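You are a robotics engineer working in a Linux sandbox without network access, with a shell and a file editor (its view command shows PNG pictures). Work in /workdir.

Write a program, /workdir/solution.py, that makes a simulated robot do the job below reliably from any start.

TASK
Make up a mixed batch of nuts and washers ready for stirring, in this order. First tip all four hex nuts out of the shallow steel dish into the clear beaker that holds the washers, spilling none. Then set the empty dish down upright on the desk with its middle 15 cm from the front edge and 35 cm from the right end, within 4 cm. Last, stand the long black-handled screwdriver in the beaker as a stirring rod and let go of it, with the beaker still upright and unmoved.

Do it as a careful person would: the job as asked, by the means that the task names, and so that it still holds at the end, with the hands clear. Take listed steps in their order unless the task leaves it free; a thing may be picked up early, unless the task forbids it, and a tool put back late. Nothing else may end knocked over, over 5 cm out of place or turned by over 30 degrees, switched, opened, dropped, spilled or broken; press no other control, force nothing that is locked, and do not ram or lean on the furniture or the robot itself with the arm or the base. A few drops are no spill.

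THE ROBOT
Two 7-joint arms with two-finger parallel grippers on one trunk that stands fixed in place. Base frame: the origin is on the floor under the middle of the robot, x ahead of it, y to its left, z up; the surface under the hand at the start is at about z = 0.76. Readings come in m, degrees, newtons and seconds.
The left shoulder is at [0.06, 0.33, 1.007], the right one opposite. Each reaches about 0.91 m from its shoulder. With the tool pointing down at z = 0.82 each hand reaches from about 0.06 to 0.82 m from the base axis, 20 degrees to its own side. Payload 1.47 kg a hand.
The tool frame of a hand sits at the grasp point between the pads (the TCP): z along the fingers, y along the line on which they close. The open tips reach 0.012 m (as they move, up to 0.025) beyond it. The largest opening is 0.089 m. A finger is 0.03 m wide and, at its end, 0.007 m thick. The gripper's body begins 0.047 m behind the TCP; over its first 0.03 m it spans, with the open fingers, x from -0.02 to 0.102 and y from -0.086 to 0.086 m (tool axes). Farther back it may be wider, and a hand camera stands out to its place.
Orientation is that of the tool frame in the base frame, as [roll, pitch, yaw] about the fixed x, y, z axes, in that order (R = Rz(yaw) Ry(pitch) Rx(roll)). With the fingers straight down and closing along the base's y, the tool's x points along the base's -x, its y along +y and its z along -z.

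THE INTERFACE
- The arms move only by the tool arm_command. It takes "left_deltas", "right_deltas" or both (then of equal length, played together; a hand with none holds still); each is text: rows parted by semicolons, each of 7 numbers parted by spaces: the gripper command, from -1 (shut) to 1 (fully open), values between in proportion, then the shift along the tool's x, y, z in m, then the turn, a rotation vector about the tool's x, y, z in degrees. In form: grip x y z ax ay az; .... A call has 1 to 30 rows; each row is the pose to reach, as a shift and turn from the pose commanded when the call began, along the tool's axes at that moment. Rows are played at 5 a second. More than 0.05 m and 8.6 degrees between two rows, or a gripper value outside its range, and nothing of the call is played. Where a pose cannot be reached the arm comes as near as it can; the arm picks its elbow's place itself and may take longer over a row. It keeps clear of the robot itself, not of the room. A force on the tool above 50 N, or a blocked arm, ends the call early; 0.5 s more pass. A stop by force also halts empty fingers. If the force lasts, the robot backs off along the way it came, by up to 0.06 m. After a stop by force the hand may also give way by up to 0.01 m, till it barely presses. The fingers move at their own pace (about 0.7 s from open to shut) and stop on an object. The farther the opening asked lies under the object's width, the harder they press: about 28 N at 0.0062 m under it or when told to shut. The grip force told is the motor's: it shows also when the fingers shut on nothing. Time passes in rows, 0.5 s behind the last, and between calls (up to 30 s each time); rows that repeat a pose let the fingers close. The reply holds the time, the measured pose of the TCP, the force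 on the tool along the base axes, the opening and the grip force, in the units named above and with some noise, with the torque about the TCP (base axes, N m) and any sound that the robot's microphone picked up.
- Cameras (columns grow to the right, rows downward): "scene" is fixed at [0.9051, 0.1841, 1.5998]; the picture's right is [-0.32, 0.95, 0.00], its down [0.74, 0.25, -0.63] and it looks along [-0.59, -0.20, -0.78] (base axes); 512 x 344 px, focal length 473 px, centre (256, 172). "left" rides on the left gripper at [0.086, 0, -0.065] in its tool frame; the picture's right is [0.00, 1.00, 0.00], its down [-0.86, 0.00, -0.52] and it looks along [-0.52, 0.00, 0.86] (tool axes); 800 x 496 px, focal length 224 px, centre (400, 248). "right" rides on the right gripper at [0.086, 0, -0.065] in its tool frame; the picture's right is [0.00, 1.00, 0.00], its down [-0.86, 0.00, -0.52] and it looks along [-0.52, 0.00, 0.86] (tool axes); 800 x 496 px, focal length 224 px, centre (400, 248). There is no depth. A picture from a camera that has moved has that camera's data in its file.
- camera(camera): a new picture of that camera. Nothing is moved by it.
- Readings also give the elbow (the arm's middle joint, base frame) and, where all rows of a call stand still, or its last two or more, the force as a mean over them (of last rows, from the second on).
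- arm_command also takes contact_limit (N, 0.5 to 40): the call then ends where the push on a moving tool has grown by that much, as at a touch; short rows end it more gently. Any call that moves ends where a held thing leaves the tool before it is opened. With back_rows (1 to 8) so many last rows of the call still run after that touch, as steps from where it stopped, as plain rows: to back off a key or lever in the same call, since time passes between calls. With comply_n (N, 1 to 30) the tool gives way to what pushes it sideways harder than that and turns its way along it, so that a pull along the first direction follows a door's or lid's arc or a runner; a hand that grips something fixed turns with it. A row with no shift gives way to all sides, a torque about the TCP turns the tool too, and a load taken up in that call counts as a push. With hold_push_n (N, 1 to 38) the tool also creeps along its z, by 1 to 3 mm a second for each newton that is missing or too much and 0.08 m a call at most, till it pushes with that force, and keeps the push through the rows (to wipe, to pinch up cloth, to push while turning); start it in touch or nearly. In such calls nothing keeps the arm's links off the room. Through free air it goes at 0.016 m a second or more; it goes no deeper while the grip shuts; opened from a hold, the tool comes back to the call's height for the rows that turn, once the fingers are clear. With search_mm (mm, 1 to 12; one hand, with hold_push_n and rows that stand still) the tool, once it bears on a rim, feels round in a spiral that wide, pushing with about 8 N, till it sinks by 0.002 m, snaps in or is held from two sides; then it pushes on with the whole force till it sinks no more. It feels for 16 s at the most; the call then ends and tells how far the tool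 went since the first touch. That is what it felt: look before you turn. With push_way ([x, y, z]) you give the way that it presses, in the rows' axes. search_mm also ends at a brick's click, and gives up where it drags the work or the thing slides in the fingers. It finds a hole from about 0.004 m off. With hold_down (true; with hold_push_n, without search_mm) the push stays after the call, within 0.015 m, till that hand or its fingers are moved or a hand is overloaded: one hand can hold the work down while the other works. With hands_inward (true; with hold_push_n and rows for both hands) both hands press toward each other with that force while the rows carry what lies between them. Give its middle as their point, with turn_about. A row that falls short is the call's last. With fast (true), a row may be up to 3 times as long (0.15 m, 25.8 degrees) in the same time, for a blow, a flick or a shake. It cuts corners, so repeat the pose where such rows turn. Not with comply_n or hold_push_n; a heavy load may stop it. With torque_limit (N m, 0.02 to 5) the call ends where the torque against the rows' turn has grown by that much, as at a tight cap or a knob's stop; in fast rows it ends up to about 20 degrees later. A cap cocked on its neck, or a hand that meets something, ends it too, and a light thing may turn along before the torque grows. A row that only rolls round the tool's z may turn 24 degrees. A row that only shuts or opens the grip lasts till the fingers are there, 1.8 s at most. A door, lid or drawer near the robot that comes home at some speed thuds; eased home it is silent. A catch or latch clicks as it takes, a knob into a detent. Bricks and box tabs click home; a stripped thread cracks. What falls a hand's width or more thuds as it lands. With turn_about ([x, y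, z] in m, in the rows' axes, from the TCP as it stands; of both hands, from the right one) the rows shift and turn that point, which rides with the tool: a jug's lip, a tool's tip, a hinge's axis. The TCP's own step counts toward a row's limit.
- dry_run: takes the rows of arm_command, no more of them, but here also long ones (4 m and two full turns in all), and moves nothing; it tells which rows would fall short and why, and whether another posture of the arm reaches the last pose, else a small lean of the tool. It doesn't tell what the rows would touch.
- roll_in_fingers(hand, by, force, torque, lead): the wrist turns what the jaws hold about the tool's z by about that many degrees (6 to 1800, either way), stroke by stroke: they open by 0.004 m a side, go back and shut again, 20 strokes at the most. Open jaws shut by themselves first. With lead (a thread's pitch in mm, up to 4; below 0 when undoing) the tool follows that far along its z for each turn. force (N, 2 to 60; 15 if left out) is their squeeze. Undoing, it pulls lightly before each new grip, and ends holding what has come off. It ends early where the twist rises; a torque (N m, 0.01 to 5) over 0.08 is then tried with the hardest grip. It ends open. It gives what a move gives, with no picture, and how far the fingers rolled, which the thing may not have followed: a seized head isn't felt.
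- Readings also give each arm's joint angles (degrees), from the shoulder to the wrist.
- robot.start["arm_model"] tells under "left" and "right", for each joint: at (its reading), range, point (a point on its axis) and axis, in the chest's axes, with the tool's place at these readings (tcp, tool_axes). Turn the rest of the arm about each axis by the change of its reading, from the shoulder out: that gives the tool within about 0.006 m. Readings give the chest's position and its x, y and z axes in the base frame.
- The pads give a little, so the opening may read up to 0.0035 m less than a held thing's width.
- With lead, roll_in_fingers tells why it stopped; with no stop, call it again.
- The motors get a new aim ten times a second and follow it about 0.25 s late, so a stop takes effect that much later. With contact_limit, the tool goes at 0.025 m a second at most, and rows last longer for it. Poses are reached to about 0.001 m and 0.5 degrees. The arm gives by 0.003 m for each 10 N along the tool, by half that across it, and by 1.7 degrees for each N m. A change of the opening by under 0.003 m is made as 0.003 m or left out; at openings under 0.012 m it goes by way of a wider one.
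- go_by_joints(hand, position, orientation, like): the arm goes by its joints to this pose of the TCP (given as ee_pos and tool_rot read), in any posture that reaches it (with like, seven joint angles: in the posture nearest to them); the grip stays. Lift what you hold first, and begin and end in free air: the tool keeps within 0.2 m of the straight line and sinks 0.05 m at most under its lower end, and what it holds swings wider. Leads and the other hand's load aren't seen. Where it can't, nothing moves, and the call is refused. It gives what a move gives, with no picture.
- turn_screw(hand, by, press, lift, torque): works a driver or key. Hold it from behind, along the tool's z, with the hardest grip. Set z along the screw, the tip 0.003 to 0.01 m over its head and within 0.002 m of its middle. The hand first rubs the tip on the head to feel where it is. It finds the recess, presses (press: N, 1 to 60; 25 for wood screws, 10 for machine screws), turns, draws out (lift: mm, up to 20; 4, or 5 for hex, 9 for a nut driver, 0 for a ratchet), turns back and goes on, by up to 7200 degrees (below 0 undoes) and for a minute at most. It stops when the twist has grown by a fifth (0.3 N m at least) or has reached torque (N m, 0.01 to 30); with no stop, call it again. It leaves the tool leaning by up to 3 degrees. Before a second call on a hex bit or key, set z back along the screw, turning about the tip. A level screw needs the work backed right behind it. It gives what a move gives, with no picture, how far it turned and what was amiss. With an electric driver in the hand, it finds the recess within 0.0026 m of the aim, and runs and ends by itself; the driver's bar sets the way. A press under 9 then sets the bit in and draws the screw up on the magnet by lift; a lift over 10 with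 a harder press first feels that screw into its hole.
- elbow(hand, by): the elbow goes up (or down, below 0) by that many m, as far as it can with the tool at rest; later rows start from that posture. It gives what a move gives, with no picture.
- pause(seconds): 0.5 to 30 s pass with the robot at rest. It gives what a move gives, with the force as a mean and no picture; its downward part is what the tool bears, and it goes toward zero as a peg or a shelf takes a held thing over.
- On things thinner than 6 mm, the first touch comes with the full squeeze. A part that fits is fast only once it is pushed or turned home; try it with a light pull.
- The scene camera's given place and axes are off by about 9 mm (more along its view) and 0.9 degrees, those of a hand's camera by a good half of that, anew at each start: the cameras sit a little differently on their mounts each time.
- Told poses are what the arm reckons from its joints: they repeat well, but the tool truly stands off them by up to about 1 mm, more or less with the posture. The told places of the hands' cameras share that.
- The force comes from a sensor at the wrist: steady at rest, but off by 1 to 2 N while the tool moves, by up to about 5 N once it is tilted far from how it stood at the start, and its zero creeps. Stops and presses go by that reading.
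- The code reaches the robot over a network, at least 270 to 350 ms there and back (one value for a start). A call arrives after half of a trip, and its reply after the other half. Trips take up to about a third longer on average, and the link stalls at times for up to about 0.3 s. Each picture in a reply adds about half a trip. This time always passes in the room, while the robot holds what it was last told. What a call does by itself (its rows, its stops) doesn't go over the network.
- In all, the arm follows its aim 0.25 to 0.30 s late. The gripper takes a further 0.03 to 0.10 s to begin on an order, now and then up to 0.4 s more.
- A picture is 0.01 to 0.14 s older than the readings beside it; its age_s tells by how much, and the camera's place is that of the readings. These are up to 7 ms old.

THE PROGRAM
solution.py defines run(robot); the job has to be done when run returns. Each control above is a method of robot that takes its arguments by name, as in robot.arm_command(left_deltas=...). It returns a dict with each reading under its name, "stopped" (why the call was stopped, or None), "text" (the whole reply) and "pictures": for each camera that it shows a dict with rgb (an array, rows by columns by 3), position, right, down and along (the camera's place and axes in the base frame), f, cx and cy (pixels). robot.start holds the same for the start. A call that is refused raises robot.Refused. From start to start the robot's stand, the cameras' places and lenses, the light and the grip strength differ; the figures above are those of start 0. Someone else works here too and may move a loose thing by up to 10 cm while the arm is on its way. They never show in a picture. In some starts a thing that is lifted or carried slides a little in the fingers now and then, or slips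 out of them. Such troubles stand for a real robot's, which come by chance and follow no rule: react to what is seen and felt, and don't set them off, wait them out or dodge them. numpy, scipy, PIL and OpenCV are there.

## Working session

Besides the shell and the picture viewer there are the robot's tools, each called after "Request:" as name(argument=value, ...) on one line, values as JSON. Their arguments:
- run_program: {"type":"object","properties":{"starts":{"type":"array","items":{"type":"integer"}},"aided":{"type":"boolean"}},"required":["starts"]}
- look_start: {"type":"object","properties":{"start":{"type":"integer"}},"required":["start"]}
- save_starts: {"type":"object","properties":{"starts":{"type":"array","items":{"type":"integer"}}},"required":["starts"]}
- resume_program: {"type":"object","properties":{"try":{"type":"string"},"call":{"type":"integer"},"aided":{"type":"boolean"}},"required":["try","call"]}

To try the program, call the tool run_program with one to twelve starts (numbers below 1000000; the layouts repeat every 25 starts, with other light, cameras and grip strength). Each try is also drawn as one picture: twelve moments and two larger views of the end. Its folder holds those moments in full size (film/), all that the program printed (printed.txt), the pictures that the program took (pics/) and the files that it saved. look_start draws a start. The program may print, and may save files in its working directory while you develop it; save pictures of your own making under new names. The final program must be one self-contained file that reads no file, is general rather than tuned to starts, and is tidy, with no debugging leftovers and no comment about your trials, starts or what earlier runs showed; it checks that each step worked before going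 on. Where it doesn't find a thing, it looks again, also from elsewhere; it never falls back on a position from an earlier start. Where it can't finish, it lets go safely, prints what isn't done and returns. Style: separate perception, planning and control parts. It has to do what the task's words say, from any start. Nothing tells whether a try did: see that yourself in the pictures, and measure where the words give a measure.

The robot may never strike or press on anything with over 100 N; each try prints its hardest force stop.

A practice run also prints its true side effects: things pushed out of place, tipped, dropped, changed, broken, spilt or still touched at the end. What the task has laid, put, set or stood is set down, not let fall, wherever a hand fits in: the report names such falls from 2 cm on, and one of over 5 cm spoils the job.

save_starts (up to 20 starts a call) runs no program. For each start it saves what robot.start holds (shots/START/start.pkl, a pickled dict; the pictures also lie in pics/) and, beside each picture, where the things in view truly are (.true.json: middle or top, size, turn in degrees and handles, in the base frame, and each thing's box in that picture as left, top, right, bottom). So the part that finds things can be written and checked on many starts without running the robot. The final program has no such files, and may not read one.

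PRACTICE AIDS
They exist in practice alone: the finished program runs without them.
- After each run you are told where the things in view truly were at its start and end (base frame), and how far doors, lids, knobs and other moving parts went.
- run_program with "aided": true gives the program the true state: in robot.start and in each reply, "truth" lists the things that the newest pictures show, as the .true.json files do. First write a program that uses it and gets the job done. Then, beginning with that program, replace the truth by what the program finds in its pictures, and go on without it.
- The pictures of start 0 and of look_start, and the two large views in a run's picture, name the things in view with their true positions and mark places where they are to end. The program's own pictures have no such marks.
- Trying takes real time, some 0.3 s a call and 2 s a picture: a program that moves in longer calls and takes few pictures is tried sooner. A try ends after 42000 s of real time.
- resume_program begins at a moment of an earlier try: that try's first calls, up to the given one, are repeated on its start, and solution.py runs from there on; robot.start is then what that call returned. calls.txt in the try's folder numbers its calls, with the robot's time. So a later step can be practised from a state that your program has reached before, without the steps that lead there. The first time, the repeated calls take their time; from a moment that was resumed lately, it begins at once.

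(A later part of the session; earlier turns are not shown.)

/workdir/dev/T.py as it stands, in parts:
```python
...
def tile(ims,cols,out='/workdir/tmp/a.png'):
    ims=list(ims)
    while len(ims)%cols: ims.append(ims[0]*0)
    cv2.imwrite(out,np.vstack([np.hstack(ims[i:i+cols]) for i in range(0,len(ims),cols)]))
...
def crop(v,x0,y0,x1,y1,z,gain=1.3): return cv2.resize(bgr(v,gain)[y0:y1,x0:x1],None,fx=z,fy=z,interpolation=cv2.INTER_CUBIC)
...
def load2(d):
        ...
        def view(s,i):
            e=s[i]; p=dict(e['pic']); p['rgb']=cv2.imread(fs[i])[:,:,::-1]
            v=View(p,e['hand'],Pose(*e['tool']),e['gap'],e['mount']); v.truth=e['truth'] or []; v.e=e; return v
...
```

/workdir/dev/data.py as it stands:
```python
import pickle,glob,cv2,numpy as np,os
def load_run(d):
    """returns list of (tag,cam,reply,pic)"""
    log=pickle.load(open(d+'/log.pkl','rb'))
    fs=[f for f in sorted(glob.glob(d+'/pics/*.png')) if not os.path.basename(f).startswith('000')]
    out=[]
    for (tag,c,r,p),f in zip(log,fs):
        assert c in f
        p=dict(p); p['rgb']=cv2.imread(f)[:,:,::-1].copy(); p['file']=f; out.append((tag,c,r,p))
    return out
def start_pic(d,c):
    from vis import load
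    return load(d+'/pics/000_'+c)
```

```bash
cd /workdir/dev && cat parts/10_view.py parts/12_calib.py parts/14_fit.py
```

```text
# ======================================================================================================
# Perception
# ======================================================================================================

class View:
    """A picture of a hand's camera, with the pose of that hand."""

    def __init__(self, picture, hand, tool, gap, mount):
        self.hand, self.tool, self.gap = hand, tool, gap
        self.rgb = np.asarray(picture['rgb'], np.float32)
        self.focal = picture['f']
        self.middle = np.array([picture['cx'], picture['cy']]) - 0.5
        self.told = Pose(np.array(picture['position']),
                         np.array([picture['right'], picture['down'], picture['along']]).T)
        smooth = cv2.GaussianBlur(self.rgb, (0, 0), 0.7)
        self.light = np.log(smooth.mean(2) + 10.0)
        self.warmth = (smooth @ np.float32([1.0, -0.5, -0.5])) / (smooth.sum(2) + 15.0)
        self.edges = edge_tensor(self.light) + edge_tensor(2.5 * self.warmth)
        self.set_mount(mount)

    def eye_for(self, mount):
        """The camera's pose, if it sits on its mount off by this shift and turn."""
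        return self.told.then(Pose(mount[:3], Rotation.from_rotvec(mount[3:]).as_matrix()))

    def set_mount(self, mount):
        self.eye = self.eye_for(mount)
        self.free = np.ones(self.light.shape, np.float32)
        for corners in own_hand_parts(self.gap):
            self.hide(self.tool.point(corners))

    def hide(self, corners):
        """Leave out the part of the picture that a convex body covers."""
        pixels = np.clip(self.project(corners), -4000, 4000).astype(np.int32)
        cv2.fillConvexPoly(self.free, cv2.convexHull(pixels), 0.0)

    def project(self, points):
        seen = (points - self.eye.place).astype(np.float32) @ self.eye.axes.astype(np.float32)
        return (seen[..., :2] * (self.focal / np.maximum(seen[..., 2:], 1e-3)) + self.middle).astype(np.float32)

    def on_desk(self, pixels, mount):
        """Where the rays of these pixels meet the desk's plane."""
        eye = self.eye_for(mount)
        rays = np.c_[(pixels - self.middle) / self.focal, np.ones(len(pixels))] @ eye.axes.T
        return eye.place + rays * ((DESK_HEIGHT - eye.place[2]) / rays[:, 2:])


def edge_tensor(image):
    """Per pixel: the doubled-angle direction of the slope (two values) and its squared size."""
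    dx, dy = (cv2.Sobel(image, cv2.CV_32F, *order, scale=1 / 8) for order in ((1, 0), (0, 1)))
    return cv2.GaussianBlur(np.dstack([dx * dx - dy * dy, 2 * dx * dy, dx * dx + dy * dy]), (0, 0), 1.0)


def own_hand_parts(gap):
    """Convex bodies, in the tool frame, that enclose the fingers and the gripper's body."""
    tip = np.interp(gap, [0.03, 0.05, 0.07, FULL_GAP], [0.025, 0.023, 0.019, 0.012]) + 0.002
    inner = gap / 2 - 0.002
    parts = [np.array([[x, y, z] for x in (-0.04, 0.026) for y in (-0.09, 0.09) for z in (-0.045, -0.085)])]
    for side in (-1, 1):
        pad = [(y, z) for y in (inner, inner + 0.013) for z in (tip, tip - 0.04)]
        link = [(inner, tip - 0.036), (inner + 0.019, tip - 0.034), (0.01, -0.05), (inner + 0.04, -0.05)]
        for outline, half_width in ((pad, 0.0165), (link, 0.018)):
            parts.append(np.array([[x, side * y, z] for y, z in outline for x in (-half_width, half_width)]))
    return parts


def pick(image, pixels):
    """The image's values at these pixels; zero outside it."""
    flat = pixels.reshape(-1, 2)
    rows = np.zeros((-(-len(flat) // 512) * 512, 2), np.float32)
    rows[:len(flat)] = flat
    values = cv2.remap(image, rows.reshape(-1, 512, 2), None, cv2.INTER_LINEAR)
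    return values.reshape(len(rows), -1)[:len(flat)].reshape(pixels.shape[:-1] + image.shape[2:])


def level_grid(low, high, step, height):
    """Points of a level plane between two corners: rows along x, columns along y."""
    x, y = np.meshgrid(np.arange(low[0], high[0], step), np.arange(low[1], high[1], step), indexing='ij')
    return np.stack([x, y, np.full_like(x, height)], -1)


# ---- The cameras' mounts, from the wood grain that several views share ------------------------------

def wood_warmth(views):
    """How warm the desk's colour shows under the hands."""
    values = []
    for view in views:
        pixels = view.project(level_grid(view.tool.place - 0.1, view.tool.place + 0.1, 0.005, DESK_HEIGHT))
        values.append(pick(view.warmth, pixels)[pick(view.free, pixels) > 0.99])
    return float(np.median(np.concatenate(values)))


def grain_map(view, grid, wood):
    """The fine grain of the desk's top on the grid, and where it shows as bare wood from near enough."""
    pixels = view.project(grid)
    light = pick(view.light, pixels)
    offset = grid - view.eye.place
    near = np.hypot(offset[..., 0], offset[..., 1]) < -1.25 * offset[..., 2]
    bare = (pick(view.free * (view.warmth > 0.55 * wood), pixels) > 0.99) & near
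    return cv2.GaussianBlur(light, (0, 0), 1.0) - cv2.GaussianBlur(light, (0, 0), 4.0), bare


def match_grain(first, second, reach, half=16):
    """Patches of one grain map found again in another: cell, shift, and how sharply the shift is known."""
    size = 2 * half + 1
    usable = cv2.blur((first[1] & second[1]).astype(np.float32), (size, size)) > 0.99
    edge = half + reach
    for i in range(edge, usable.shape[0] - edge, half + 4):
        for j in range(edge, usable.shape[1] - edge, half + 4):
            if not usable[i, j]:
                continue
            fit = cv2.matchTemplate(second[0][i - edge:i + edge + 1, j - edge:j + edge + 1],
                                    first[0][i - half:i + half + 1, j - half:j + half + 1], cv2.TM_CCOEFF_NORMED)
            a, b = np.unravel_index(fit.argmax(), fit.shape)
            if fit[a, b] < 0.55 or not (0 < a < 2 * reach and 0 < b < 2 * reach):
                continue
            top = fit[a - 1:a + 2, b - 1:b + 2]
            slope = np.array([top[2, 1] - top[0, 1], top[1, 2] - top[1, 0]]) / 2
            twist = (top[2, 2] + top[0, 0] - top[2, 0] - top[0, 2]) / 4
            curve = -np.array([[top[2, 1] + top[0, 1] - 2 * top[1, 1], twist],
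                               [twist, top[1, 2] + top[1, 0] - 2 * top[1, 1]]])
            if np.linalg.eigvalsh(curve)[0] > 0.01:
                shift = np.array([a, b]) - reach + np.linalg.solve(curve, slope)
                yield (i, j), shift, np.linalg.cholesky(curve / np.trace(curve)).T


def calibrate(views, wood):
    """Each camera's error on its mount, such that the grain agrees in all views, and how many patches agree."""
    step = 0.0015
    spread = np.array([0.005] * 3 + [0.008] * 3)
    eyes = np.array([view.eye.place for view in views])
    grid = level_grid(eyes.min(0) - 0.3, eyes.max(0) + 0.3, step, DESK_HEIGHT)

    def mounts_of(errors):
        return {'left': errors[:6] * spread, 'right': errors[6:] * spread}

    def misfit_mm(errors, pairs):
        mounts, parts = mounts_of(errors), []
        for a, b, pixels_a, pixels_b, weights in pairs:
            gaps = a.on_desk(pixels_a, mounts[a.hand]) - b.on_desk(pixels_b, mounts[b.hand])
            parts.append(np.einsum('nij,nj->ni', weights, gaps[:, :2]).ravel() * 1000)
        return np.concatenate(parts)

    errors, agreeing = np.zeros(12), 0
    for reach, tolerance_mm in ((24, 2.0), (5, 0.4)):
        maps, pairs = [grain_map(view, grid, wood) for view in views], []
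        for a, b in combinations(range(len(views)), 2):
            found = list(match_grain(maps[a], maps[b], reach))
            if found:
                points = np.array([grid[cell] for cell, _, _ in found])
                shifts = np.array([[*shift, 0.0] for _, shift, _ in found]) * step
                pairs.append((views[a], views[b], views[a].project(points), views[b].project(points + shifts),
                              np.array([weight for _, _, weight in found])))
        if not pairs:
            break
        for _ in range(5):
            trust = 1 / np.hypot(tolerance_mm, misfit_mm(errors, pairs))
            errors = least_squares(lambda e: np.r_[trust * misfit_mm(e, pairs), e], errors, max_nfev=4).x
        agreeing = int((np.abs(misfit_mm(errors, pairs)) < 0.5).sum()) // 2
        for view in views:
            view.set_mount(mounts_of(errors)[view.hand])
    return mounts_of(errors), agreeing


# ---- Matching shapes to views -----------------------------------------------------------------------

Match = namedtuple('Match', 'at score')
NO_MATCH = Match(None, -1.0)


def mean_seen(values, seen, least=0.4):
    """The mean over the seen points (last axis); it shrinks where less than a share of them is seen."""
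    return (values * seen).sum(-1) / np.maximum(seen.sum(-1), least * seen.shape[-1])


def edge_along(view, points, tangents, faint):
    """How clearly an edge runs along a curve, from -1 to 1 at each point, and which points are seen."""
    pixels = view.project(points)
    way = unit(view.project(points + 0.001 * tangents) - pixels)
    tensor = pick(view.edges, pixels)
    across = tensor[..., 0] * (way[..., 1] ** 2 - way[..., 0] ** 2) - tensor[..., 1] * 2 * way[..., 0] * way[..., 1]
    return across / (tensor[..., 2] + faint ** 2), pick(view.free, pixels) > 0.99


def woodiness(view, points, wood):
    """1 where the points show as much colour as the desk, 0 where they show grey, and which of them are seen."""
    pixels = view.project(points)
    return np.minimum(abs(pick(view.warmth, pixels)) / (0.8 * wood), 1), pick(view.free, pixels) > 0.99


def colour_step(view, outline, outward, wood):
    """How much more like wood it is just outside an outline than just inside, and which of its points are seen."""
    outside, inside = (woodiness(view, outline + shift * outward, wood)[0] for shift in (0.002, -0.002))
    return outside - inside, pick(view.free, view.project(outline)) > 0.99


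def over_views(views, judge):
    """The mean of what several views say, each counting as far as it sees the thing."""
    def score(candidates):
        verdicts = [judge(view, candidates) for view in views]
        return (sum(value * share for value, share in verdicts)
                / np.maximum(sum(share for _, share in verdicts), 0.4))
    return score


def best_near(score, start, reach, step):
    """The best candidate on a grid round the start, then on ever finer ones round that."""
    at, reach, step = (np.array(value, float) for value in (start, reach, step))
    for _ in range(4):
        offsets = [np.arange(-round(r / s), round(r / s) + 1) * s for r, s in zip(reach, step)]
        candidates = at + np.stack(np.meshgrid(*offsets), -1).reshape(-1, len(at))
        scores = score(candidates)
        at, reach, step = candidates[scores.argmax()], np.minimum(reach, 1.5 * step), step / 2
    return Match(at, float(scores.max()))


def best_of(matches):
    return max(matches, key=lambda match: match.score, default=NO_MATCH)


class DeskMap:
    """The desk from above: how much like bare wood each cell looks, taken over all views that see it."""
    STEP = 0.003

    def __init__(self, views, wood, low, high, height=DESK_HEIGHT + 0.008):
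        self.grid = level_grid(low, high, self.STEP, height)
        total, weights = 0.0, 0.0
        for view in views:
            value, seen = woodiness(view, self.grid, wood)
            glare = pick(view.light, view.project(self.grid)) > np.log(215.0)
            weight = seen * np.where(glare, 0.1, 1.0) * unit(view.eye.place - self.grid)[..., 2] ** 2
            total, weights = total + weight * value, weights + weight
        self.seen = weights > 1e-3
        self.wood = np.where(self.seen, total / np.maximum(weights, 1e-3), 1.0).astype(np.float32)

    def standing_out(self, inside, border):
        """For each cell, how much less like wood a shape there is than its border."""
        x, y = np.mgrid[-30:31, -30:31] * self.STEP
        core, rim = inside(x, y), border(x, y)
        return cv2.filter2D(self.wood, -1, np.float32(rim / rim.sum() - core / core.sum()))

    def peaks(self, values, count):
        """The cells of the highest local maxima."""
        rows, columns = np.nonzero((values == cv2.dilate(values, np.ones((15, 15)))) & (values > 0.1))
        return [(rows[k], columns[k]) for k in np.argsort(-values[rows, columns])[:count]]

    def round_spots(self, radius, outside, count):
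        values = self.standing_out(lambda x, y: np.hypot(x, y) < radius,
                                   lambda x, y: abs(np.hypot(x, y) - outside) < 0.005)
        return [self.grid[cell][:2] for cell in self.peaks(values, count)]

    def bars(self, length, width, count):
        """Middle and heading of long spots."""
        angles, stack = np.arange(0, 180, 10), []
        for cos, sin, _ in heading(angles):
            def within(x, y, margin):
                return (abs(x * cos + y * sin) < length / 2 + margin) & (abs(y * cos - x * sin) < width / 2 + margin)
            stack.append(self.standing_out(lambda x, y: within(x, y, 0.0),
                                           lambda x, y: within(x, y, 0.018) & ~within(x, y, 0.008)))
        stack = np.array(stack)
        return [(self.grid[cell][:2], angles[stack[:, cell[0], cell[1]].argmax()])
                for cell in self.peaks(stack.max(0), count)]
```

```bash
cd /workdir/dev && cat parts/16_things.py parts/20_plan.py
```

```text
# ---- The desk ---------------------------------------------------------------------------------------

class Desk(namedtuple('Desk', 'corner inward leftward')):
    """The desk's front right corner and the directions from it along its two edges."""

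    def place(self, from_front, from_right):
        return self.corner + from_front * self.inward + from_right * self.leftward


def wood_begins(chart, axis):
    """The points at which, along that axis of the map, the colour steps up to a deep stretch of wood."""
    def mean_over(image, first, last):
        cells = np.arange(-36, 37)
        return correlate1d(np.float32(image), ((cells >= first) & (cells < last)) / (last - first), axis)
    step = mean_over(chart.wood, 0, 3) - mean_over(chart.wood, -3, 0)
    sharpest = (step > 0.15) & (step == maximum_filter1d(step, 9, axis))
    backed = (mean_over(chart.wood, 0, 36) > 0.85) & (mean_over(chart.wood, -12, 0) < 0.8)
    return chart.grid[sharpest & backed & (mean_over(chart.seen, -4, 36) > 0.99)][:, :2]


def best_line(points, angles):
    """The line with a normal at one of these headings that most points lie on: heading, offset, count."""
    best = (0.0, 0.0, 0)
    for angle in angles if len(points) else ():
        offsets = points @ heading(angle)[:2]
        close = abs(offsets[:, None] - offsets) < 0.003
        members = close[close.sum(1).argmax()]
        if members.sum() > best[2]:
            best = (angle, offsets[members].mean() - DeskMap.STEP / 2, members.sum())
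    return best


def find_desk(views, wood):
    chart = DeskMap(views, wood, (0.1, -0.9), (0.85, 0.6), DESK_HEIGHT)
    angle, front, front_count = best_line(wood_begins(chart, 0), np.arange(-25, 25, 0.25))
    _, end, end_count = best_line(wood_begins(chart, 1), [angle + 90])
    if front_count < 120 or end_count < 55:
        return None
    inward, leftward = heading(angle)[:2], heading(angle + 90)[:2]
    return Desk(front * inward + end * leftward, inward, leftward)


# ---- The dish ---------------------------------------------------------------------------------------

RING = heading(np.arange(0.0, 360.0, 7.5))
RING_WAY = np.cross(UP, RING)


def at_height(places, height):
    """Level places as points this high over the desk, each with room for a curve round it."""
    return np.c_[places[:, :2], np.full(len(places), DESK_HEIGHT + height)][:, None]


def judge_rim(view, middles, outward, tangents, wood):
    """How much the view shows a steel rim round these middles, and the share of it in sight."""
    rim = middles + DISH_RADIUS * outward
    edge, seen = edge_along(view, rim, tangents, 0.15)
    return mean_seen(edge + colour_step(view, rim, outward, wood)[0], seen) / 2, seen.mean(-1)


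def find_dish(views, wood, low, high):
    """The middle of the dish as it stands on the desk between two corners."""
    score = over_views(views, lambda view, at: judge_rim(view, at_height(at, DISH_HEIGHT), RING, RING_WAY, wood))
    spots = DeskMap(views, wood, low, high, DESK_HEIGHT + DISH_HEIGHT).round_spots(0.046, 0.06, 5)
    return best_of(best_near(score, spot, (0.012, 0.012), (0.0015, 0.0015)) for spot in spots)


def slipped(hold, slips):
    """Origins and axes, in the tool frame, of a held thing that has slid along x and z and swung about y."""
    swings = Rotation.from_rotvec(np.outer(slips[:, 2], [0, 1, 0]), degrees=True).as_matrix()
    return PAD_END + slips[:, :2] @ [[1, 0, 0], [0, 0, 1]] + swings @ (hold.place - PAD_END), swings @ hold.axes


def find_dish_slip(view, wood, hold):
    """How far the pinched dish has slid and swung from this hold."""
    def score(slips):
        middles, axes = slipped(hold, slips)
        turn = np.swapaxes(view.tool.axes @ axes, 1, 2)
        fit = judge_rim(view, view.tool.point(middles)[:, None], RING @ turn, RING_WAY @ turn, wood)[0]
        return fit - 0.003 * abs(slips[:, 2])
    return best_near(score, (0, 0.006, 0), (0.009, 0.012, 18), (0.001, 0.001, 2))


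def dish_outline(rim):
    """Points that enclose the dish with this rim."""
    return rim.point(np.vstack([(DISH_RADIUS + 0.004) * RING, (DISH_RADIUS - 0.003) * RING - 0.022 * UP]))


def has_nuts(view, rim):
    """Whether some nut-sized patch of the dish's floor shows edges in all directions, unlike the smooth steel."""
    grid = level_grid((-0.036, -0.036), (0.0361, 0.0361), 0.001, -0.011)
    pixels = view.project(rim.point(grid))
    open_floor = (np.hypot(grid[..., 0], grid[..., 1]) < 0.036) & (pick(cv2.blur(view.free, (17, 17)), pixels) > 0.99)
    edges = pick(view.edges, pixels)
    edges = cv2.blur(edges / (edges[..., 2:] + 0.08 ** 2) * open_floor[..., None], (15, 15),
                     borderType=cv2.BORDER_CONSTANT)
    undirected = edges[..., 2] - np.hypot(edges[..., 0], edges[..., 1])
    NOTE('nutness', float(undirected.max()))
    return undirected.max() > 0.27


def find_strays(earlier, views, wood, middle):
    """Places round this one where all views show a small grey thing that the earlier views did not."""
    def small_spots(chart):
        return chart.standing_out(lambda x, y: np.hypot(x, y) < 0.008, lambda x, y: abs(np.hypot(x, y) - 0.02) < 0.004)
    corners = (middle - 0.2, middle + 0.2, DESK_HEIGHT + 0.005)
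    before = DeskMap(earlier, wood, *corners)
    now = np.min([small_spots(DeskMap([view], wood, *corners)) for view in views], 0)
    new = np.where(cv2.erode(before.wood, np.ones((5, 5))) > 0.6, now, 0)
    NOTE('strays', [((before.grid[c][:2] - middle).round(3), round(float(new[c]), 2)) for c in before.peaks(new, 3)])
    return [before.grid[cell][:2] for cell in before.peaks(new, 12) if new[cell] > 0.3]


# ---- The beaker -------------------------------------------------------------------------------------

def judge_glass_rim(view, at):
    """How much the view shows the beaker's rim over these places, and the share of it in sight."""
    edge, seen = edge_along(view, at_height(at, BEAKER_HEIGHT) + BEAKER_RADIUS * RING, RING_WAY, 0.06)
    return mean_seen(edge, seen), seen.mean(-1)


def judge_beaker(view, at, wood):
    """The same for the whole beaker: the desk shows through the glass, and steel parts lie on its floor."""
    rim, share = judge_glass_rim(view, at)
    floor = at_height(at, 0.005)
    clear = mean_seen(*woodiness(view, at_height(at, BEAKER_HEIGHT) + 0.029 * RING[::2], wood), 0.1)
    parts, parts_seen = woodiness(view, floor + np.vstack([0.008 * RING[::4], 0.02 * RING[::2]]), wood)
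    around, around_seen = woodiness(view, floor + 0.043 * RING[::2], wood)
    patch = mean_seen(1 - parts, parts_seen) - mean_seen(1 - around, around_seen)
    return rim * np.clip(0.4 + 1.5 * patch, 0.2, 1) * np.clip(2 * clear, 0.2, 1), share


def glass_rim_near(view, place):
    """The place of the beaker's axis by its rim alone, for when its floor is hidden."""
    return best_near(lambda at: judge_glass_rim(view, at)[0], place, (0.012, 0.012), (0.0015, 0.0015))


def beaker_near(views, wood, place):
    """The place of the beaker's axis, if it is close to this one."""
    score = over_views(views, lambda view, at: judge_beaker(view, at, wood))
    return best_near(score, place, (0.015, 0.015), (0.0015, 0.0015))


def find_beaker(views, wood, low, high):
    """The place of the beaker's axis between two corners."""
    spots = DeskMap(views, wood, low, high).round_spots(0.026, 0.045, 8)
    return best_of(beaker_near(views, wood, spot) for spot in spots)


# ---- The screwdriver --------------------------------------------------------------------------------

HANDLE_PROFILE = np.array([(0.094, 0.0078), (0.099, 0.0087), (0.106, 0.008), (0.114, 0.008), (0.13, 0.0099),
                           (0.15, 0.0116), (0.17, 0.0127), (0.18, 0.0126), (0.186, 0.0118)])
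HANDLE_STATIONS = np.linspace(0.095, 0.186, 14)[:, None]
HANDLE_RADII = np.interp(HANDLE_STATIONS, *HANDLE_PROFILE.T)
SHANK_STATIONS = np.linspace(0.006, 0.084, 12)[:, None]
HANDLE_MIDDLE = 0.145


def handle_outline(view, tips, axes):
    """Points on both sides of the handle as the view sees it, and the way outward from each."""
    spine = tips[:, None] + HANDLE_STATIONS * axes[:, None]
    sideways = unit(np.cross(axes[:, None], spine - view.eye.place))
    outward = np.concatenate([sideways, -sideways], 1)
    return np.concatenate([spine, spine], 1) + np.vstack([HANDLE_RADII] * 2) * outward, outward


def driver_edges(view, tips, axes):
    """How clearly edges run along the handle and along the shank, and the share of both in sight."""
    handle, handle_seen = edge_along(view, handle_outline(view, tips, axes)[0], axes[:, None], 0.15)
    shank, shank_seen = edge_along(view, tips[:, None] + SHANK_STATIONS * axes[:, None], axes[:, None], 0.06)
    return (mean_seen(handle, handle_seen), mean_seen(shank, shank_seen),
            (handle_seen.mean(-1) + shank_seen.mean(-1)) / 2)


def judge_driver(view, tips, axes, wood):
    """How much the view shows the screwdriver before the desk with these tips and axes, and the share in sight."""
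    handle, shank, share = driver_edges(view, tips, axes)
    step = mean_seen(*colour_step(view, *handle_outline(view, tips, axes), wood))
    beyond = np.array([-0.009, -0.006, -0.003, 0.003, 0.006, 0.009])[:, None]
    colour, seen = woodiness(view, tips[:, None] + (DRIVER_LENGTH + beyond) * axes[:, None], wood)
    butt = 2 * mean_seen(colour * np.sign(beyond[:, 0]), seen, 1.0)
    return 0.25 * (handle + step) + 0.35 * shank + 0.15 * butt, share


def paleness(view, tips, axes):
    """From 0 to 1, how far the handle shows too light for a black one, and the share of it in sight."""
    outline, outward = handle_outline(view, tips, axes)
    spine = view.project(tips[:, None] + HANDLE_STATIONS * axes[:, None])
    around = view.project(outline + 0.007 * outward)
    lighter = np.median(pick(view.light, spine), -1) - np.median(pick(view.light, around), -1)
    return np.clip((lighter - 0.4) / 0.3, 0, 1), (pick(view.free, spine) > 0.99).mean(-1)


def lying_driver(at):
    """Tips and axes of a screwdriver that lies on the desk: middle of its handle and heading of its butt."""
    axes = heading(at[:, 2]) * np.cos(np.radians(DRIVER_SLOPE)) + UP * np.sin(np.radians(DRIVER_SLOPE))
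    return at_height(at, 0.0118)[:, 0] - HANDLE_MIDDLE * axes, axes


def find_driver(views, wood, low, high):
    """The middle of the lying screwdriver's handle and the heading of its butt, between two corners."""
    score = over_views(views, lambda view, at: judge_driver(view, *lying_driver(at), wood))
    pale = over_views(views, lambda view, at: paleness(view, *lying_driver(at)))
    matches = []
    for spot, angle in DeskMap(views, wood, low, high, DESK_HEIGHT + 0.012).bars(0.1, 0.02, 5):
        for butt in (angle, angle + 180):
            frame = np.c_[heading(butt), heading(butt + 90), UP]

            def placed(offsets):
                return np.r_[spot, butt] + offsets @ frame.T
            match = best_near(lambda offsets: score(placed(offsets)), (0, 0, 0), (0.016, 0.004, 8), (0.004, 0.002, 2))
            matches.append(Match(placed(match.at), match.score - 0.35 * pale(placed(match.at[None]))[0]))
    return best_of(matches)


def find_driver_slip(view, tool, hold):
    """How far the screwdriver has slid and swung from this hold, with the holding tool at this pose."""
    def score(slips):
        tips, axes = slipped(hold, slips)
        handle, shank, _ = driver_edges(view, tool.point(tips), axes[..., 0] @ tool.axes.T)
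        return (handle + shank) / 2 - 0.003 * abs(slips[:, 2])
    return best_near(score, (0, 0.004, 6), (0, 0.008, 15), (0.001, 0.001, 1))


def find_standing_driver(views, wood, beaker):
    """The screwdriver with its tip on the beaker's floor: where its axis meets the floor and the rim's plane."""
    def judge(view, at):
        tips, tops = at_height(beaker + at[:, :2], 0.008), at_height(beaker + at[:, 2:], BEAKER_HEIGHT)
        return judge_driver(view, tips[:, 0], unit(tops - tips)[:, 0], wood)
    score = over_views(views, judge)
    ring = heading(np.arange(0, 360, 10.0))[:, :2]
    feet = np.vstack([0.028 * ring[::2], 0.02 * ring[::3], 0.01 * ring[::6]])
    rough = np.array([[*foot, *top] for foot in feet for top in 0.025 * ring])
    return best_of(best_near(score, rough[k], [0.004] * 4, [0.002] * 4) for k in np.argsort(-score(rough))[:3])


# ======================================================================================================
# Planning
# ======================================================================================================

TRAVEL_HEIGHT = DESK_HEIGHT + 0.17
LOWEST_YAW = {'left': -25.0, 'right': -335.0}


def on_desk(place, height=0.0):
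    return np.array([place[0], place[1], DESK_HEIGHT + height])


def hanging(place, height, yaw, pitch=0.0, roll=0.0):
    """A tool pose this high over a place, with the fingers down and the camera looking toward the yaw."""
    return Pose(on_desk(place, height), about(UP, yaw) @ about((0, 1, 0), pitch) @ about((1, 0, 0), roll)
                @ POINTING_DOWN)


REST = {'left': hanging((0.42, 0.36), 0.34, 105), 'right': hanging((0.36, -0.52), 0.34, -60)}
SURVEYS = (
    {'left': (hanging((0.5, 0.15), 0.26, 15), hanging((0.46, 0.24), 0.24, 105, 15)),
     'right': (hanging((0.5, -0.05), 0.26, -15), hanging((0.46, -0.14), 0.24, -100, 15))},
    {'left': (hanging((0.55, 0.3), 0.33, 100), hanging((0.52, 0.05), 0.33, 10)),
     'right': (hanging((0.52, -0.1), 0.33, -10), hanging((0.48, -0.4), 0.33, -80))},
)
VIEW_YAWS = {('left', 'dish'): (60, 100, 20, 80, 10), ('left', 'beaker'): (60, 100, 20, 80, 10),
             ('left', 'screwdriver'): (195, 130, 170, 100, 60), ('right', 'beaker'): (-40, -100, -20, -70, -10)}


def viewpoints(hand, name, place):
    """Poses from which a hand's camera sees a thing's place and surroundings: near at first, then from elsewhere."""
    shifts = ((0, 0), (0, 0), (-0.08, 0), (0, 0.12), (0, -0.12))
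    for yaw, height, shift in zip(VIEW_YAWS[hand, name], (0.22, 0.26, 0.32, 0.32, 0.32), shifts):
        reach = np.asarray(place[:2]) + shift + 0.03 * heading(yaw)[:2] - SHOULDER[hand]
        yield hanging(SHOULDER[hand] + reach * min(1.0, 0.64 / np.linalg.norm(reach)), height, yaw)


def yaw_of(hand, axes):
    """The tool's yaw, counted within the range through which that hand's wrist turns."""
    return (bearing(axes[:, 1]) - 90 - LOWEST_YAW[hand]) % 360 + LOWEST_YAW[hand]


def steps_between(start, end, stride, turn):
    """Poses from one pose to another, no farther apart than this stride and turn."""
    rotation = Rotation.from_matrix(start.axes.T @ end.axes).as_rotvec()
    count = int(max(np.linalg.norm(end.place - start.place) / stride, np.degrees(np.linalg.norm(rotation)) / turn)) + 1
    return [Pose(start.place + share * (end.place - start.place),
                 start.axes @ Rotation.from_rotvec(share * rotation).as_matrix())
            for share in np.arange(1, count + 1) / count]


def route(hand, start, end):
    """Waypoints for an empty hand: up clear of the things, across with the wrist turning its free way, down."""
    def raised(pose):
        return pose.shifted(max(0.0, TRAVEL_HEIGHT - pose.place[2]) * UP)
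    first, last = raised(start), raised(end)
    swing = yaw_of(hand, end.axes) - yaw_of(hand, start.axes)
    halfway = [Pose((first.place + last.place) / 2, about(UP, swing / 2) @ start.axes)] if abs(swing) > 150 else []
    return [first, *halfway, last, end]


def off_beaker(points, beaker):
    """How far the nearest of these points stays from the beaker."""
    beside = np.linalg.norm(points[:, :2] - beaker, axis=1) - BEAKER_RADIUS
    return float(np.maximum(beside, points[:, 2] - DESK_HEIGHT - BEAKER_HEIGHT).min())


def hand_points(tool, gap):
    """Points on the outside of the hand, with its camera and wrist."""
    body = [(x, y, z) for x in np.linspace(-0.035, 0.102, 7) for y in (-0.045, 0, 0.045) for z in (-0.047, -0.08, -0.12)]
    fingers = [(x, side * (gap / 2 + out), z) for x in (-0.02, 0.02) for side in (-1, 1)
               for out, z in ((0.01, FINGER_REACH), (0.022, -0.012), (0.042, -0.047))]
    return tool.point(body + fingers)


def holding(thing, hold):
    """The tool pose that brings a thing, held like this, to this pose."""
    return thing.then(hold.inverse())


# ---- The dish: its frame lies in the middle of its rim, x away from the fingers and z up -------------

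PINCH_GAP = 0.022
DISH_CARRY_LIFT = BEAKER_HEIGHT + 0.028
LIP_OVER_RIM = np.array([(0, DISH_HEIGHT + 0.028), (20, 0.03), (55, 0.016), (75, 0.004), (90, 0.001), (120, 0.001)])

HALF_TILT = np.linspace(0, 55, 23)
FULL_TILT = np.r_[56:78:2, 78:99, 99:116:2]
TILT_BACK = np.linspace(115, 0, 19)

Pour = namedtuple('Pour', 'way grip')


def level_dish(place, angle, lift=0.0):
    return Pose(on_desk(place, DISH_HEIGHT + lift), about(UP, angle))


def pinch_pose(place, angle):
    """The tool pose with one finger on either side of the dish's wall, short of its floor."""
    axes = about(UP, angle + 90) @ about((1, 0, 0), -DISH_WALL_LEAN) @ POINTING_DOWN
    return Pose(on_desk(place, 0.008) - 0.0425 * heading(angle), axes).advanced(-FINGER_REACH)


def pinch_hold(tool, angle):
    """The dish in the tool frame, when the fingers have shut at this pose on the wall of the standing dish."""
    tips = tool.advanced(FINGER_REACH).place
    wall = 0.0425 - (DESK_HEIGHT + 0.008 - tips[2]) * np.tan(np.radians(DISH_WALL_LEAN))
    return tool.inverse().then(level_dish(tips + wall * heading(angle), angle))


def pinch_headings(place, beaker, avoided):
    """Headings from which to pinch the dish here: best those that are clear of the beaker and easy on the arm."""
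    liked = bearing(place - SHOULDER['left']) + 45

    def cost(angle):
        clearance = min(off_beaker(hand_points(pinch_pose(place, angle).advanced(-back), PINCH_GAP), beaker)
                        for back in (0.0, 0.04))
        return (max(0.0, 0.036 - clearance) * 1e4 + abs(angle - liked)
                + 200 * any(abs(angle - other) < 35 for other in avoided))
    return sorted(np.arange(-90.0, 111.0, 10.0), key=cost)


def passing_lift(place, angle, beaker):
    """The least lift at which the pinched dish and the hand pass this place clear of the beaker."""
    if apart(place, beaker) > DISH_RADIUS + BEAKER_RADIUS + 0.02:
        for lift in np.arange(0.035, DISH_CARRY_LIFT, 0.01):
            if off_beaker(hand_points(pinch_pose(place, angle).shifted(lift * UP), PINCH_GAP), beaker) > 0.02:
                return lift
    return DISH_CARRY_LIFT


def dish_route(start, place, angle, beaker):
    """Poses of the level dish from this pose to just above a place, no higher than the beaker demands."""
    low = level_dish(place, angle, 0.018)
    if apart(start.place, place) < 0.02:
        return [low]
    count = int(apart(start.place, place) / 0.018) + 2
    stops = list(zip(np.linspace(start.place[:2], place[:2], count), np.linspace(bearing(start.axes[:, 0]), angle, count)))
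    lifts = [passing_lift(*stop, beaker) for stop in stops]
    return [level_dish(*stop, max(lifts[max(k - 1, 0):k + 2])) for k, stop in enumerate(stops)] + [low]


def dish_viewpoints(beaker, angle):
    """Poses of the carried dish at which the hand's camera sees the beaker's place and its surroundings."""
    return [level_dish(on_desk(beaker) + 0.06 * heading(angle) + aside * heading(angle + 90), angle, 0.2)
            for aside in (0.04, -0.04, 0.11)]


def pour_options(beaker):
    """Ways to tip the dish, across the arm's reach, and the heading that it then has from the fingers."""
    ways = bearing(beaker - SHOULDER['left']) + np.array([110, 120, 100, 90])
    return [Pour(way, way - offset) for offset in (45, 58, 70) for way in ways]


def tipped_dish(beaker, pour, tilt):
    """The dish at this tilt, with the lowest point of its rim just over the beaker's mouth."""
    way = heading(pour.way)
    tipping = about(np.cross(UP, way), tilt)
    lip = on_desk(beaker, BEAKER_HEIGHT + np.interp(tilt, *LIP_OVER_RIM.T)) - 0.008 * way
    return Pose(lip - tipping @ way * DISH_RADIUS, tipping @ about(UP, pour.grip))


# ---- The screwdriver: its frame lies in its tip, x toward the butt -----------------------------------

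DRIVER_GRIP_AT = 0.165
DRIVER_SPINE = np.outer(np.linspace(0, DRIVER_LENGTH, 14), (1, 0, 0))
TIP_OVER_RIM = BEAKER_HEIGHT + 0.022


def driver_frame(tip, angle, rise):
    """The screwdriver with its tip here and its butt toward this heading, raised by this angle."""
    return Pose(tip, about(UP, angle) @ about((0, 1, 0), -rise))


def lying_frame(at):
    return driver_frame(lying_driver(at[None])[0][0], at[2], DRIVER_SLOPE)


def across_only(far, near):
    """A lying screwdriver's place along its axis from a far view, and across it from a near one."""
    across = heading(near[2] + 90)[:2]
    return np.r_[far[:2] + across * (across @ (near[:2] - far[:2])), near[2]]


def handle_pose(at):
    """The tool pose with the fingertips on the desk on either side of the handle's thickest part."""
    return hanging(lying_frame(at).point((DRIVER_GRIP_AT, 0, 0)), FINGER_REACH, at[2] + 180)


def standing_headings(beaker):
    """Headings toward which the screwdriver may lean in the beaker."""
    return bearing(beaker - SHOULDER['left']) + np.array([45, 60, 30, 75, 15])


def driver_in_beaker(beaker, angle, lean, tip_back, tip_height):
    return driver_frame(on_desk(beaker, tip_height) - tip_back * heading(angle), angle, 90 - lean)


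def driver_stages(beaker, angle):
    """The way in: the tip over the mouth, down toward the near wall, and to where it must meet the floor."""
    return [driver_in_beaker(beaker, angle, *stage) for stage in
            ((20, 0.0, TIP_OVER_RIM), (20, 0.018, 0.07), (22, 0.023, 0.035), (22, 0.023, -0.01))]


def leaning_driver(beaker, angle, tip_height):
    """The screwdriver on its tip, all but resting against the far rim."""
    return driver_in_beaker(beaker, angle, 26, 0.023, tip_height + 0.001)


def above_rim(frame):
    """The screwdriver raised till its tip is higher than the beaker."""
    return frame.shifted(max(0.0, DESK_HEIGHT + TIP_OVER_RIM - frame.place[2]) * UP)


def driver_route(start, over, hold, beaker):
    """Poses of the screwdriver from this one to over the beaker: rising on the way, or first where room is short."""
    beside = over.shifted(min(0.09, apart(start.place, beaker)) * unit((start.place - over.place) * (1, 1, 0)))
    rising = steps_between(start, beside, 0.03, 12.0)
    room = min(off_beaker(np.vstack([frame.point(DRIVER_SPINE), hand_points(holding(frame, hold), 0.026)]), beaker)
               for frame in rising)
    return [*rising, over] if room > 0.03 else [above_rim(start), over]


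def driver_route_back(start, low):
    """Poses of the screwdriver from this one to a low one over the desk."""
    return [low] if apart(start.place, low.place) < 0.02 else [above_rim(start), above_rim(low), low]


def watch_pose(beaker):
    """The right hand's pose for seeing the beaker and what is held over it from the side."""
    return hanging(beaker + (0.055, -0.185), 0.175, -8, pitch=15, roll=35)
```

```bash
cd /workdir/dev && cat rep.py build.py devhook.py T.py; ls ../runs | tail -30; cut -c1-200 ../runs/014_start205/log.txt
```

```text
import sys,re,glob
for d in sorted(glob.glob('/workdir/runs/%s_*'%sys.argv[1])):
    o=[];z=0
    for l in open(d+'/log.txt'):
        t=l.split()[0]; n=[float(x) for x in re.findall(r'-?\d+\.\d*',l)][1:]
        if ' pinch ' in l: z=n[4]; o.append('P%.0f'%float(t))
        elif ' sdslip' in l: o.append('S%.0f/%.0f(%.2f)'%(n[1]*1e3,n[2],n[3]))
        elif ' slip' in l: o.append('%.0f'%((n[1]-z)*1e3)+('/%.0f°'%n[2] if abs(n[2])>5 else '')+('?' if n[3]<.38 else ''))
        elif 'HEARD' in l: o.append('STOP@%s z=%s'%(t,l.split()[-1]))
        elif 'PRINT' in l and 'slipped out' not in l: o.append('<%s>'%l.split('PRINT')[1].strip()[:60])
        elif ' touch' in l: o.append('T%.0f'%(n[0]*1e3))
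        elif ' down' in l: o.append('D')
        elif ' end ' in l: o.append('E%.2f/%.2f'%(n[2],n[-1]))
    print(d.split('start')[-1],*o)
import glob,sys,re
def source(): return ''.join(open(f).read() for f in sorted(glob.glob('/workdir/dev/parts/*.py'))).rstrip()+'\n'
def build(): open('/workdir/dev/sol.py','w').write(source()+'\ndef NOTE(*a): pass\n')
if __name__=='__main__':
    build(); s=source()
    if 'final' in sys.argv: s=re.sub(r'(?m)^ *NOTE\(.*\n','',s)
    else:
        s+=open('/workdir/dev/devhook.py').read()
        for f in sys.argv[1:]: s+=open(f).read()
    open('/workdir/solution.py','w').write(s)

# ---------------- development hooks ----------------
import pickle as _pk, inspect as _ins
np.set_printoptions(precision=4, suppress=True, linewidth=200)
_LOG, _TXT, _CTX = [], [], {}
def _fmt(a):
    if isinstance(a, Match): return '%s %.2f' % (a.at, a.score)
    return '%.4f' % a if isinstance(a, float) else str(a)
def NOTE(*a):
    _TXT.append('%5.1f ' % _CTX.get('t', 0) + ' '.join(_fmt(x) for x in a))
_print = print
def print(*a):
    NOTE('PRINT', *a); _print('%d' % _CTX.get('t', 0), *a)
_look, _play, _run = Arm.look, Arm.play, run
def _truth(r):
    for t in r.get('truth') or []:
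        if t['name'] in ('fuse dish', 'lab beaker', 'flat screwdriver'): _CTX[t['name']] = t
class _Rob:
    def __init__(s, r): s._r = r
    def __getattr__(s, k): return getattr(s._r, k)
    def camera(s, **k):
        r = s._r.camera(**k); _CTX['cam'] = r; _truth(r); return r
    def dry_run(s, **k):
        r = s._r.dry_run(**k)
        if 'fall short' in r['text']: NOTE('DRY', r['text'][:150])
        return r
def _look2(self):
    v = _look(self); r = _CTX['cam']; st = _ins.stack()
    tag = '/'.join(f.function for f in st[1:3])
    job = _CTX['job']
    _LOG.append(dict(tag=tag, hand=self.hand, tool=tuple(v.tool), gap=v.gap, mount=self.mount, wood=job.wood, truth=r.get('truth'), t=_CTX.get('t', 0),
                     places=dict(job.places), arms={a.hand: (tuple(a.pose), a.gap, tuple(a.hold) if a.held else None) for a in (job.left, job.right)},
                     pic={k: x for k, x in r['pictures'][self.hand].items() if k != 'rgb'}))
    NOTE('look', len(_LOG) - 1, self.hand, tag)
    return v
def _play2(self, poses, **o):
    try: return _play(self, poses, **o)
    finally:
        r = self.reading; _CTX['t'] = r['time']; _truth(r)
        n = 'fuse dish' if self.held == 'dish' else 'flat screwdriver'
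        if self.held and any(t['name'] == n for t in r.get('truth') or []):
            NOTE('HOLD', self.hand, _ins.stack()[3].function, (self.pose.inverse().point(np.array(_CTX[n]['centre'])) * 1000).round(1))
        if r.get('heard') or (r['stopped'] and 'as much as' not in r['stopped']): NOTE('HEARD/STOP', r.get('heard'), r['stopped'], self.pose.place)
Arm.look, Arm.play = _look2, _play2
_init = Job.__init__
def _init2(self, robot): _init(self, robot); _CTX['job'] = self
Job.__init__ = _init2
def run(robot):
    try: _run(_Rob(robot))
    finally:
        _pk.dump(_LOG, open('log2.pkl', 'wb')); open('log.txt', 'w').write('\n'.join(_TXT) + '\n')
import sys,time,pickle,numpy as np,cv2
sys.path.insert(0,'/workdir/dev')
from build import build; build()
import sol; from sol import *
from data import load_run
np.set_printoptions(precision=3,suppress=True,linewidth=200)
CAM=np.array([[0,1,0],[-0.8557,0,-0.5174],[-0.5174,0,0.8557]]).T
GAP=dict(dish_high=.022,dish_pre=.022,free=.022,sd_pre=.05,**{k:.006 for k in 'shut lift up phi55 phi110 back low'.split()})
def views_of(d,mounts=None):
    out={}
    for tag,c,r,p in load_run(d):
        if c=='scene': continue
        C=np.array([p['right'],p['down'],p['along']]).T; Rt=C@CAM.T
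        tool=Pose(p['position']-Rt@[0.086,0,-0.065],Rt)
        gap=GAP.get(tag,0.0888) if not(tag=='end' and c=='left') else 0.07
        v=View(p,c,tool,gap,mounts[c] if mounts else np.zeros(6)); v.truth=r.get('truth'); v.tag=tag; v.reply=r
        out[tag if tag not in out else tag+'2']=v
    return out
def tr(v,name):
    t=[t for t in v.truth if t['name']==name]
    return t[0] if t else None
def tile(ims,cols,out='/workdir/tmp/a.png'):
    ims=list(ims)
    while len(ims)%cols: ims.append(ims[0]*0)
    cv2.imwrite(out,np.vstack([np.hstack(ims[i:i+cols]) for i in range(0,len(ims),cols)]))
def bgr(v,gain=1.0): return np.clip(v.rgb[:,:,::-1]*gain,0,255).astype(np.uint8).copy()
def cal(s):
    m,w=pickle.load(open('/workdir/tmp/cal.pkl','rb'))[s]
    return views_of(f'/workdir/runs/006_start{s}',m),w
def dots(im,v,P,col,z=1,off=(0,0)):
    for u in v.project(np.asarray(P,float).reshape(-1,3)):
        if np.abs(u).max()<3000: cv2.circle(im,tuple(int(round(x)) for x in (u-off+0.5)*z-0.5),1,col,-1)
def maskline(im,v,z=1,off=(0,0)):
    cs,_=cv2.findContours((v.free<0.5).astype(np.uint8),cv2.RETR_LIST,cv2.CHAIN_APPROX_NONE)
    cv2.polylines(im,[((c-off)*z).astype(np.int32) for c in cs],True,(255,255,0),1)
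def crop(v,x0,y0,x1,y1,z,gain=1.3): return cv2.resize(bgr(v,gain)[y0:y1,x0:x1],None,fx=z,fy=z,interpolation=cv2.INTER_CUBIC)
import glob,os
def load2(d):
    log=pickle.load(open(d+'/log2.pkl','rb'))
    fs=[f for f in sorted(glob.glob(d+'/pics/*.png')) if not os.path.basename(f).startswith('000')]
    class L(list):
        def view(s,i):
            e=s[i]; p=dict(e['pic']); p['rgb']=cv2.imread(fs[i])[:,:,::-1]
            v=View(p,e['hand'],Pose(*e['tool']),e['gap'],e['mount']); v.truth=e['truth'] or []; v.e=e; return v
        def idx(s,tag,hand=None): return [i for i,e in enumerate(s) if e['tag'].startswith(tag) and hand in(None,e['hand'])]
    return L(log)
def load_of(e,hand): a=e['arms'][hand]; return Pose(*a[0]).then(Pose(*a[2]))
010_start110
010_start111
011_start25
011_start26
011_start27
011_start28
011_start29
011_start30
011_start31
011_start32
012_start33
012_start34
012_start35
012_start36
013_start37
013_start38
013_start39
013_start40
014_start200
014_start201
014_start202
014_start203
014_start204
014_start205
014_start206
014_start207
014_start208
014_start209
014_start210
014_start211
  2.8 look 0 left survey/attempt
  7.2 look 1 left survey/attempt
 13.0 look 2 right survey/attempt
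 17.2 look 3 right survey/attempt
 21.4 spot dish [ 0.5911 -0.1781] 0.54
 21.4 spot beaker [ 0.5707 -0.0191] 0.52
 21.4 spot screwdriver [ 0.568   0.1365 17.25  ] 0.59
 26.9 look 4 left locate/tip_nuts
 26.9 spot beaker [ 0.57   -0.0196] 0.59
 29.4 look 5 left locate/tip_nuts
 29.4 spot dish [ 0.5906 -0.1782] 0.54
 29.4 spot beaker [ 0.5717 -0.0166] 0.52
 33.4 look 6 left pick_dish/tip_nuts
 33.4 spot dish [ 0.5886 -0.1793] 0.52
 33.4 heed [ 0.5716 -0.0208] 0.23
 35.8 look 7 left pick_dish/tip_nuts
 35.8 spot dish [ 0.5888 -0.1796] 0.56
 43.4 look 8 left pick_dish/tip_nuts
 43.4 pinch 0.0000 -0.0031 0.0056 [-0.0009  0.0004 -2.75  ] 0.70
 46.0 look 9 left look_at_dish/check_dish
 46.0 slip [-0.0016  0.0027 -2.5   ] 0.71
 48.8 look 10 left look_at_dish/check_dish
 48.8 slip [-0.0014  0.0023 -2.25  ] 0.57
 48.8 pour Pour(way=np.float64(75.89184083776574), grip=np.float64(30.89184083776574))
 52.2 look 11 left look_at_dish/check_dish
 52.2 slip [-0.0011  0.0069 -2.25  ] 0.68
 58.2 look 12 left look_at_dish/aim_dish
 58.2 slip [-0.0025  0.0064 -0.5   ] 0.40
 58.2 confirm [ 0.5702 -0.0158] 0.71
 73.6 look 13 left look_at_dish/tip_nuts
 73.6 slip [-0.0023  0.0088 -3.    ] 0.68
 73.6 nutness 0.0250
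 78.8 look 14 left look_at_dish/set_dish_down
 78.8 slip [-0.0046  0.02   -5.    ] 0.69
 83.7 down False [ 0.5208 -0.2502  0.7713]
 85.9 PRINT Setback: the dish did not come to rest on the desk.
 88.7 look 15 left look_at_dish/set_dish_down
 88.7 slip [-0.0015  0.0129 -5.25  ] 0.68
 96.0 down True [ 0.5889 -0.1799  0.7779]
110.9 look 16 left locate/place_dish
110.9 spot dish [ 0.5889 -0.1782] 0.55
110.9 spot beaker [ 0.5712 -0.0167] 0.52
114.8 look 17 left pick_dish/place_dish
114.8 spot dish [ 0.5869 -0.1793] 0.53
114.8 heed [ 0.5709 -0.0239] 0.21
117.2 look 18 left pick_dish/place_dish
117.2 spot dish [ 0.587  -0.1796] 0.55
125.4 look 19 left pick_dish/place_dish
125.4 pinch 0.0000 -0.0029 0.0053 [-0.0009  0.0005 -3.    ] 0.70
127.9 look 20 left look_at_dish/check_dish
127.9 slip [-0.0019  0.0024 -2.75  ] 0.69
130.7 HEARD/STOP None stopped in row 6 (left hand): the held thing left the tool; the commanded pose is now the measured one [ 0.4851 -0.2287  0.8248]
130.7 PRINT Setback: the dish slipped out of the fingers.
142.3 look 21 left locate/place_dish
142.3 spot dish [ 0.5745 -0.2009] 0.53
142.3 spot beaker [ 0.5713 -0.0162] 0.53
146.2 look 22 left pick_dish/place_dish
146.2 spot dish [ 0.5727 -0.202 ] 0.53
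146.2 heed [ 0.574  -0.1643] 0.16
148.8 look 23 left pick_dish/place_dish
148.8 spot dish [ 0.5729 -0.2017] 0.56
156.6 look 24 left pick_dish/place_dish
156.6 pinch 0.0000 -0.0027 0.0056 [-0.001   0.0003 -2.5   ] 0.69
159.1 look 25 left look_at_dish/check_dish
159.1 slip [-0.0016  0.0024 -2.    ] 0.71
162.4 look 26 left look_at_dish/set_dish_down
162.4 slip [-0.0024  0.0024 -2.    ] 0.70
168.1 down True [ 0.521  -0.2517  0.778 ]
173.2 look 27 left place_dish/attempt
173.2 spot dish [ 0.5184 -0.2518] 0.53
182.6 look 28 right locate/watch_beaker
182.6 spot beaker [ 0.5712 -0.0196] 0.61
186.1 look 29 right watch_beaker/stand_driver
190.3 look 30 left locate/stand_driver
190.3 spot screwdriver [ 0.5649  0.1352 16.5   ] 0.61
190.3 strays [(array([-0.035, -0.2  ]), 0.4), (array([-0.065, -0.2  ]), 0.34)]
194.8 look 31 left pick_driver/stand_driver
194.8 spot screwdriver [ 0.5605  0.1329 17.    ] 0.56
194.8 look 32 right pick_driver/stand_driver
194.8 heed [ 0.571  -0.0187] 0.76
204.7 grip 0.0009 0.0260
206.7 look 33 right look_at_driver/pick_driver
206.7 sdslip [ 0.     -0.0011  1.25  ] 0.60
206.7 look 34 right stand_driver/attempt
206.7 spot beaker [ 0.5705 -0.0176] 0.73
213.6 look 35 right look_at_driver/aim_driver
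213.6 sdslip [ 0.     -0.0013  1.375 ] 0.54
213.6 spot beaker [ 0.5703 -0.0183] 0.61
217.1 look 36 right look_at_driver/stand_driver
217.1 sdslip [ 0.     -0.0011  2.125 ] 0.37
222.3 touch 0.0011
231.3 look 37 left stand_driver/attempt
231.3 look 38 right stand_driver/attempt
233.7 end [ 0.5692 -0.0208] 0.52 [-0.0245 -0.0037  0.02    0.0058] 0.54
```

```bash
cd /workdir/dev && sed -i "s/elif ' slip' in l:/elif ' slip ' in l:/" rep.py && python3 rep.py 014; grep -h strays ../runs/014_*/log.txt; cat > t_x.py <<'E'
from T import *
L=load2('/workdir/runs/014_start205')
ims=[]
for i in (8,13,14,15):
    v=L.view(i); im=crop(v,200,130,600,430,2,1.0); ims.append(im)
tile(ims,2)
E
python3 t_x.py
```

```text
200 P44 2 3 12 <Setback: the dish has slid in the fingers.> 12 D P95 2 2 3 5 10/-6° 10/-7° D S-0/2(0.62) S1/2(0.55) S2/4(0.34) T7 E0.57/0.48
201 P44 2 1 2 2 4 4 D S-2/2(0.62) S-2/1(0.58) S-2/2(0.39) T3 E0.57/0.58
202 P44 4 3 4 4 6 STOP@79.6 z=0.8256] P106 1 2 D S-2/2(0.58) S-0/5(0.50) S2/4(0.34) T2 E0.52/0.54
203 P43 2 -0 2 2 5 8 D S-0/1(0.64) S-1/1(0.59) S1/1(0.40) T3 E0.60/0.56
204 P45 3 3 2 5? 4 4 D S-2/1(0.63) S-0/0(0.51) S-1/1(0.35) T5 E0.51/0.49
205 P43 2 2 6 6 8 20 D <Setback: the dish did not come to rest on the desk.> 12/-5° D P125 2 STOP@130.7 z=0.8248] P157 2 2 D S-1/1(0.60) S-1/1(0.54) S-1/2(0.37) T1 E0.52/0.54
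157.7 strays [(array([-0.032, -0.2  ]), 0.49), (array([-0.062, -0.2  ]), 0.4), (array([ 0.01 , -0.023]), 0.18)]
109.9 strays []
141.2 strays [(array([-0.026, -0.2  ]), 0.46), (array([0.01 , 0.019]), 0.38), (array([-0.08, -0.2 ]), 0.37)]
108.2 strays [(array([-0.038, -0.2  ]), 0.42), (array([ 0.016, -0.017]), 0.31)]
111.7 strays [(array([-0.038, -0.2  ]), 0.51), (array([ 0.01, -0.02]), 0.29), (array([0.016, 0.019]), 0.12)]
190.3 strays [(array([-0.035, -0.2  ]), 0.4), (array([-0.065, -0.2  ]), 0.34)]
211.3 strays [(array([-0.047, -0.2  ]), 0.33), (array([0.028, 0.043]), 0.33)]
104.8 strays [(array([0.013, 0.022]), 0.53), (array([-0.032, -0.2  ]), 0.48), (array([-0.074, -0.2  ]), 0.34)]
105.5 strays [(array([-0.05, -0.2 ]), 0.24)]
107.8 strays []
108.2 strays [(array([-0.026, -0.2  ]), 0.49), (array([-0.077, -0.2  ]), 0.42), (array([0.004, 0.028]), 0.15)]
109.8 strays [(array([-0.035, -0.2  ]), 0.49), (array([ 0.013, -0.02 ]), 0.13)]Traceback (most recent call last):
  File "/workdir/dev/rep.py", line 13, in <module>
    elif ' end ' in l: o.append('E%.2f/%.2f'%(n[2],n[-1]))
                                              ~^^^
IndexError: list index out of range
```

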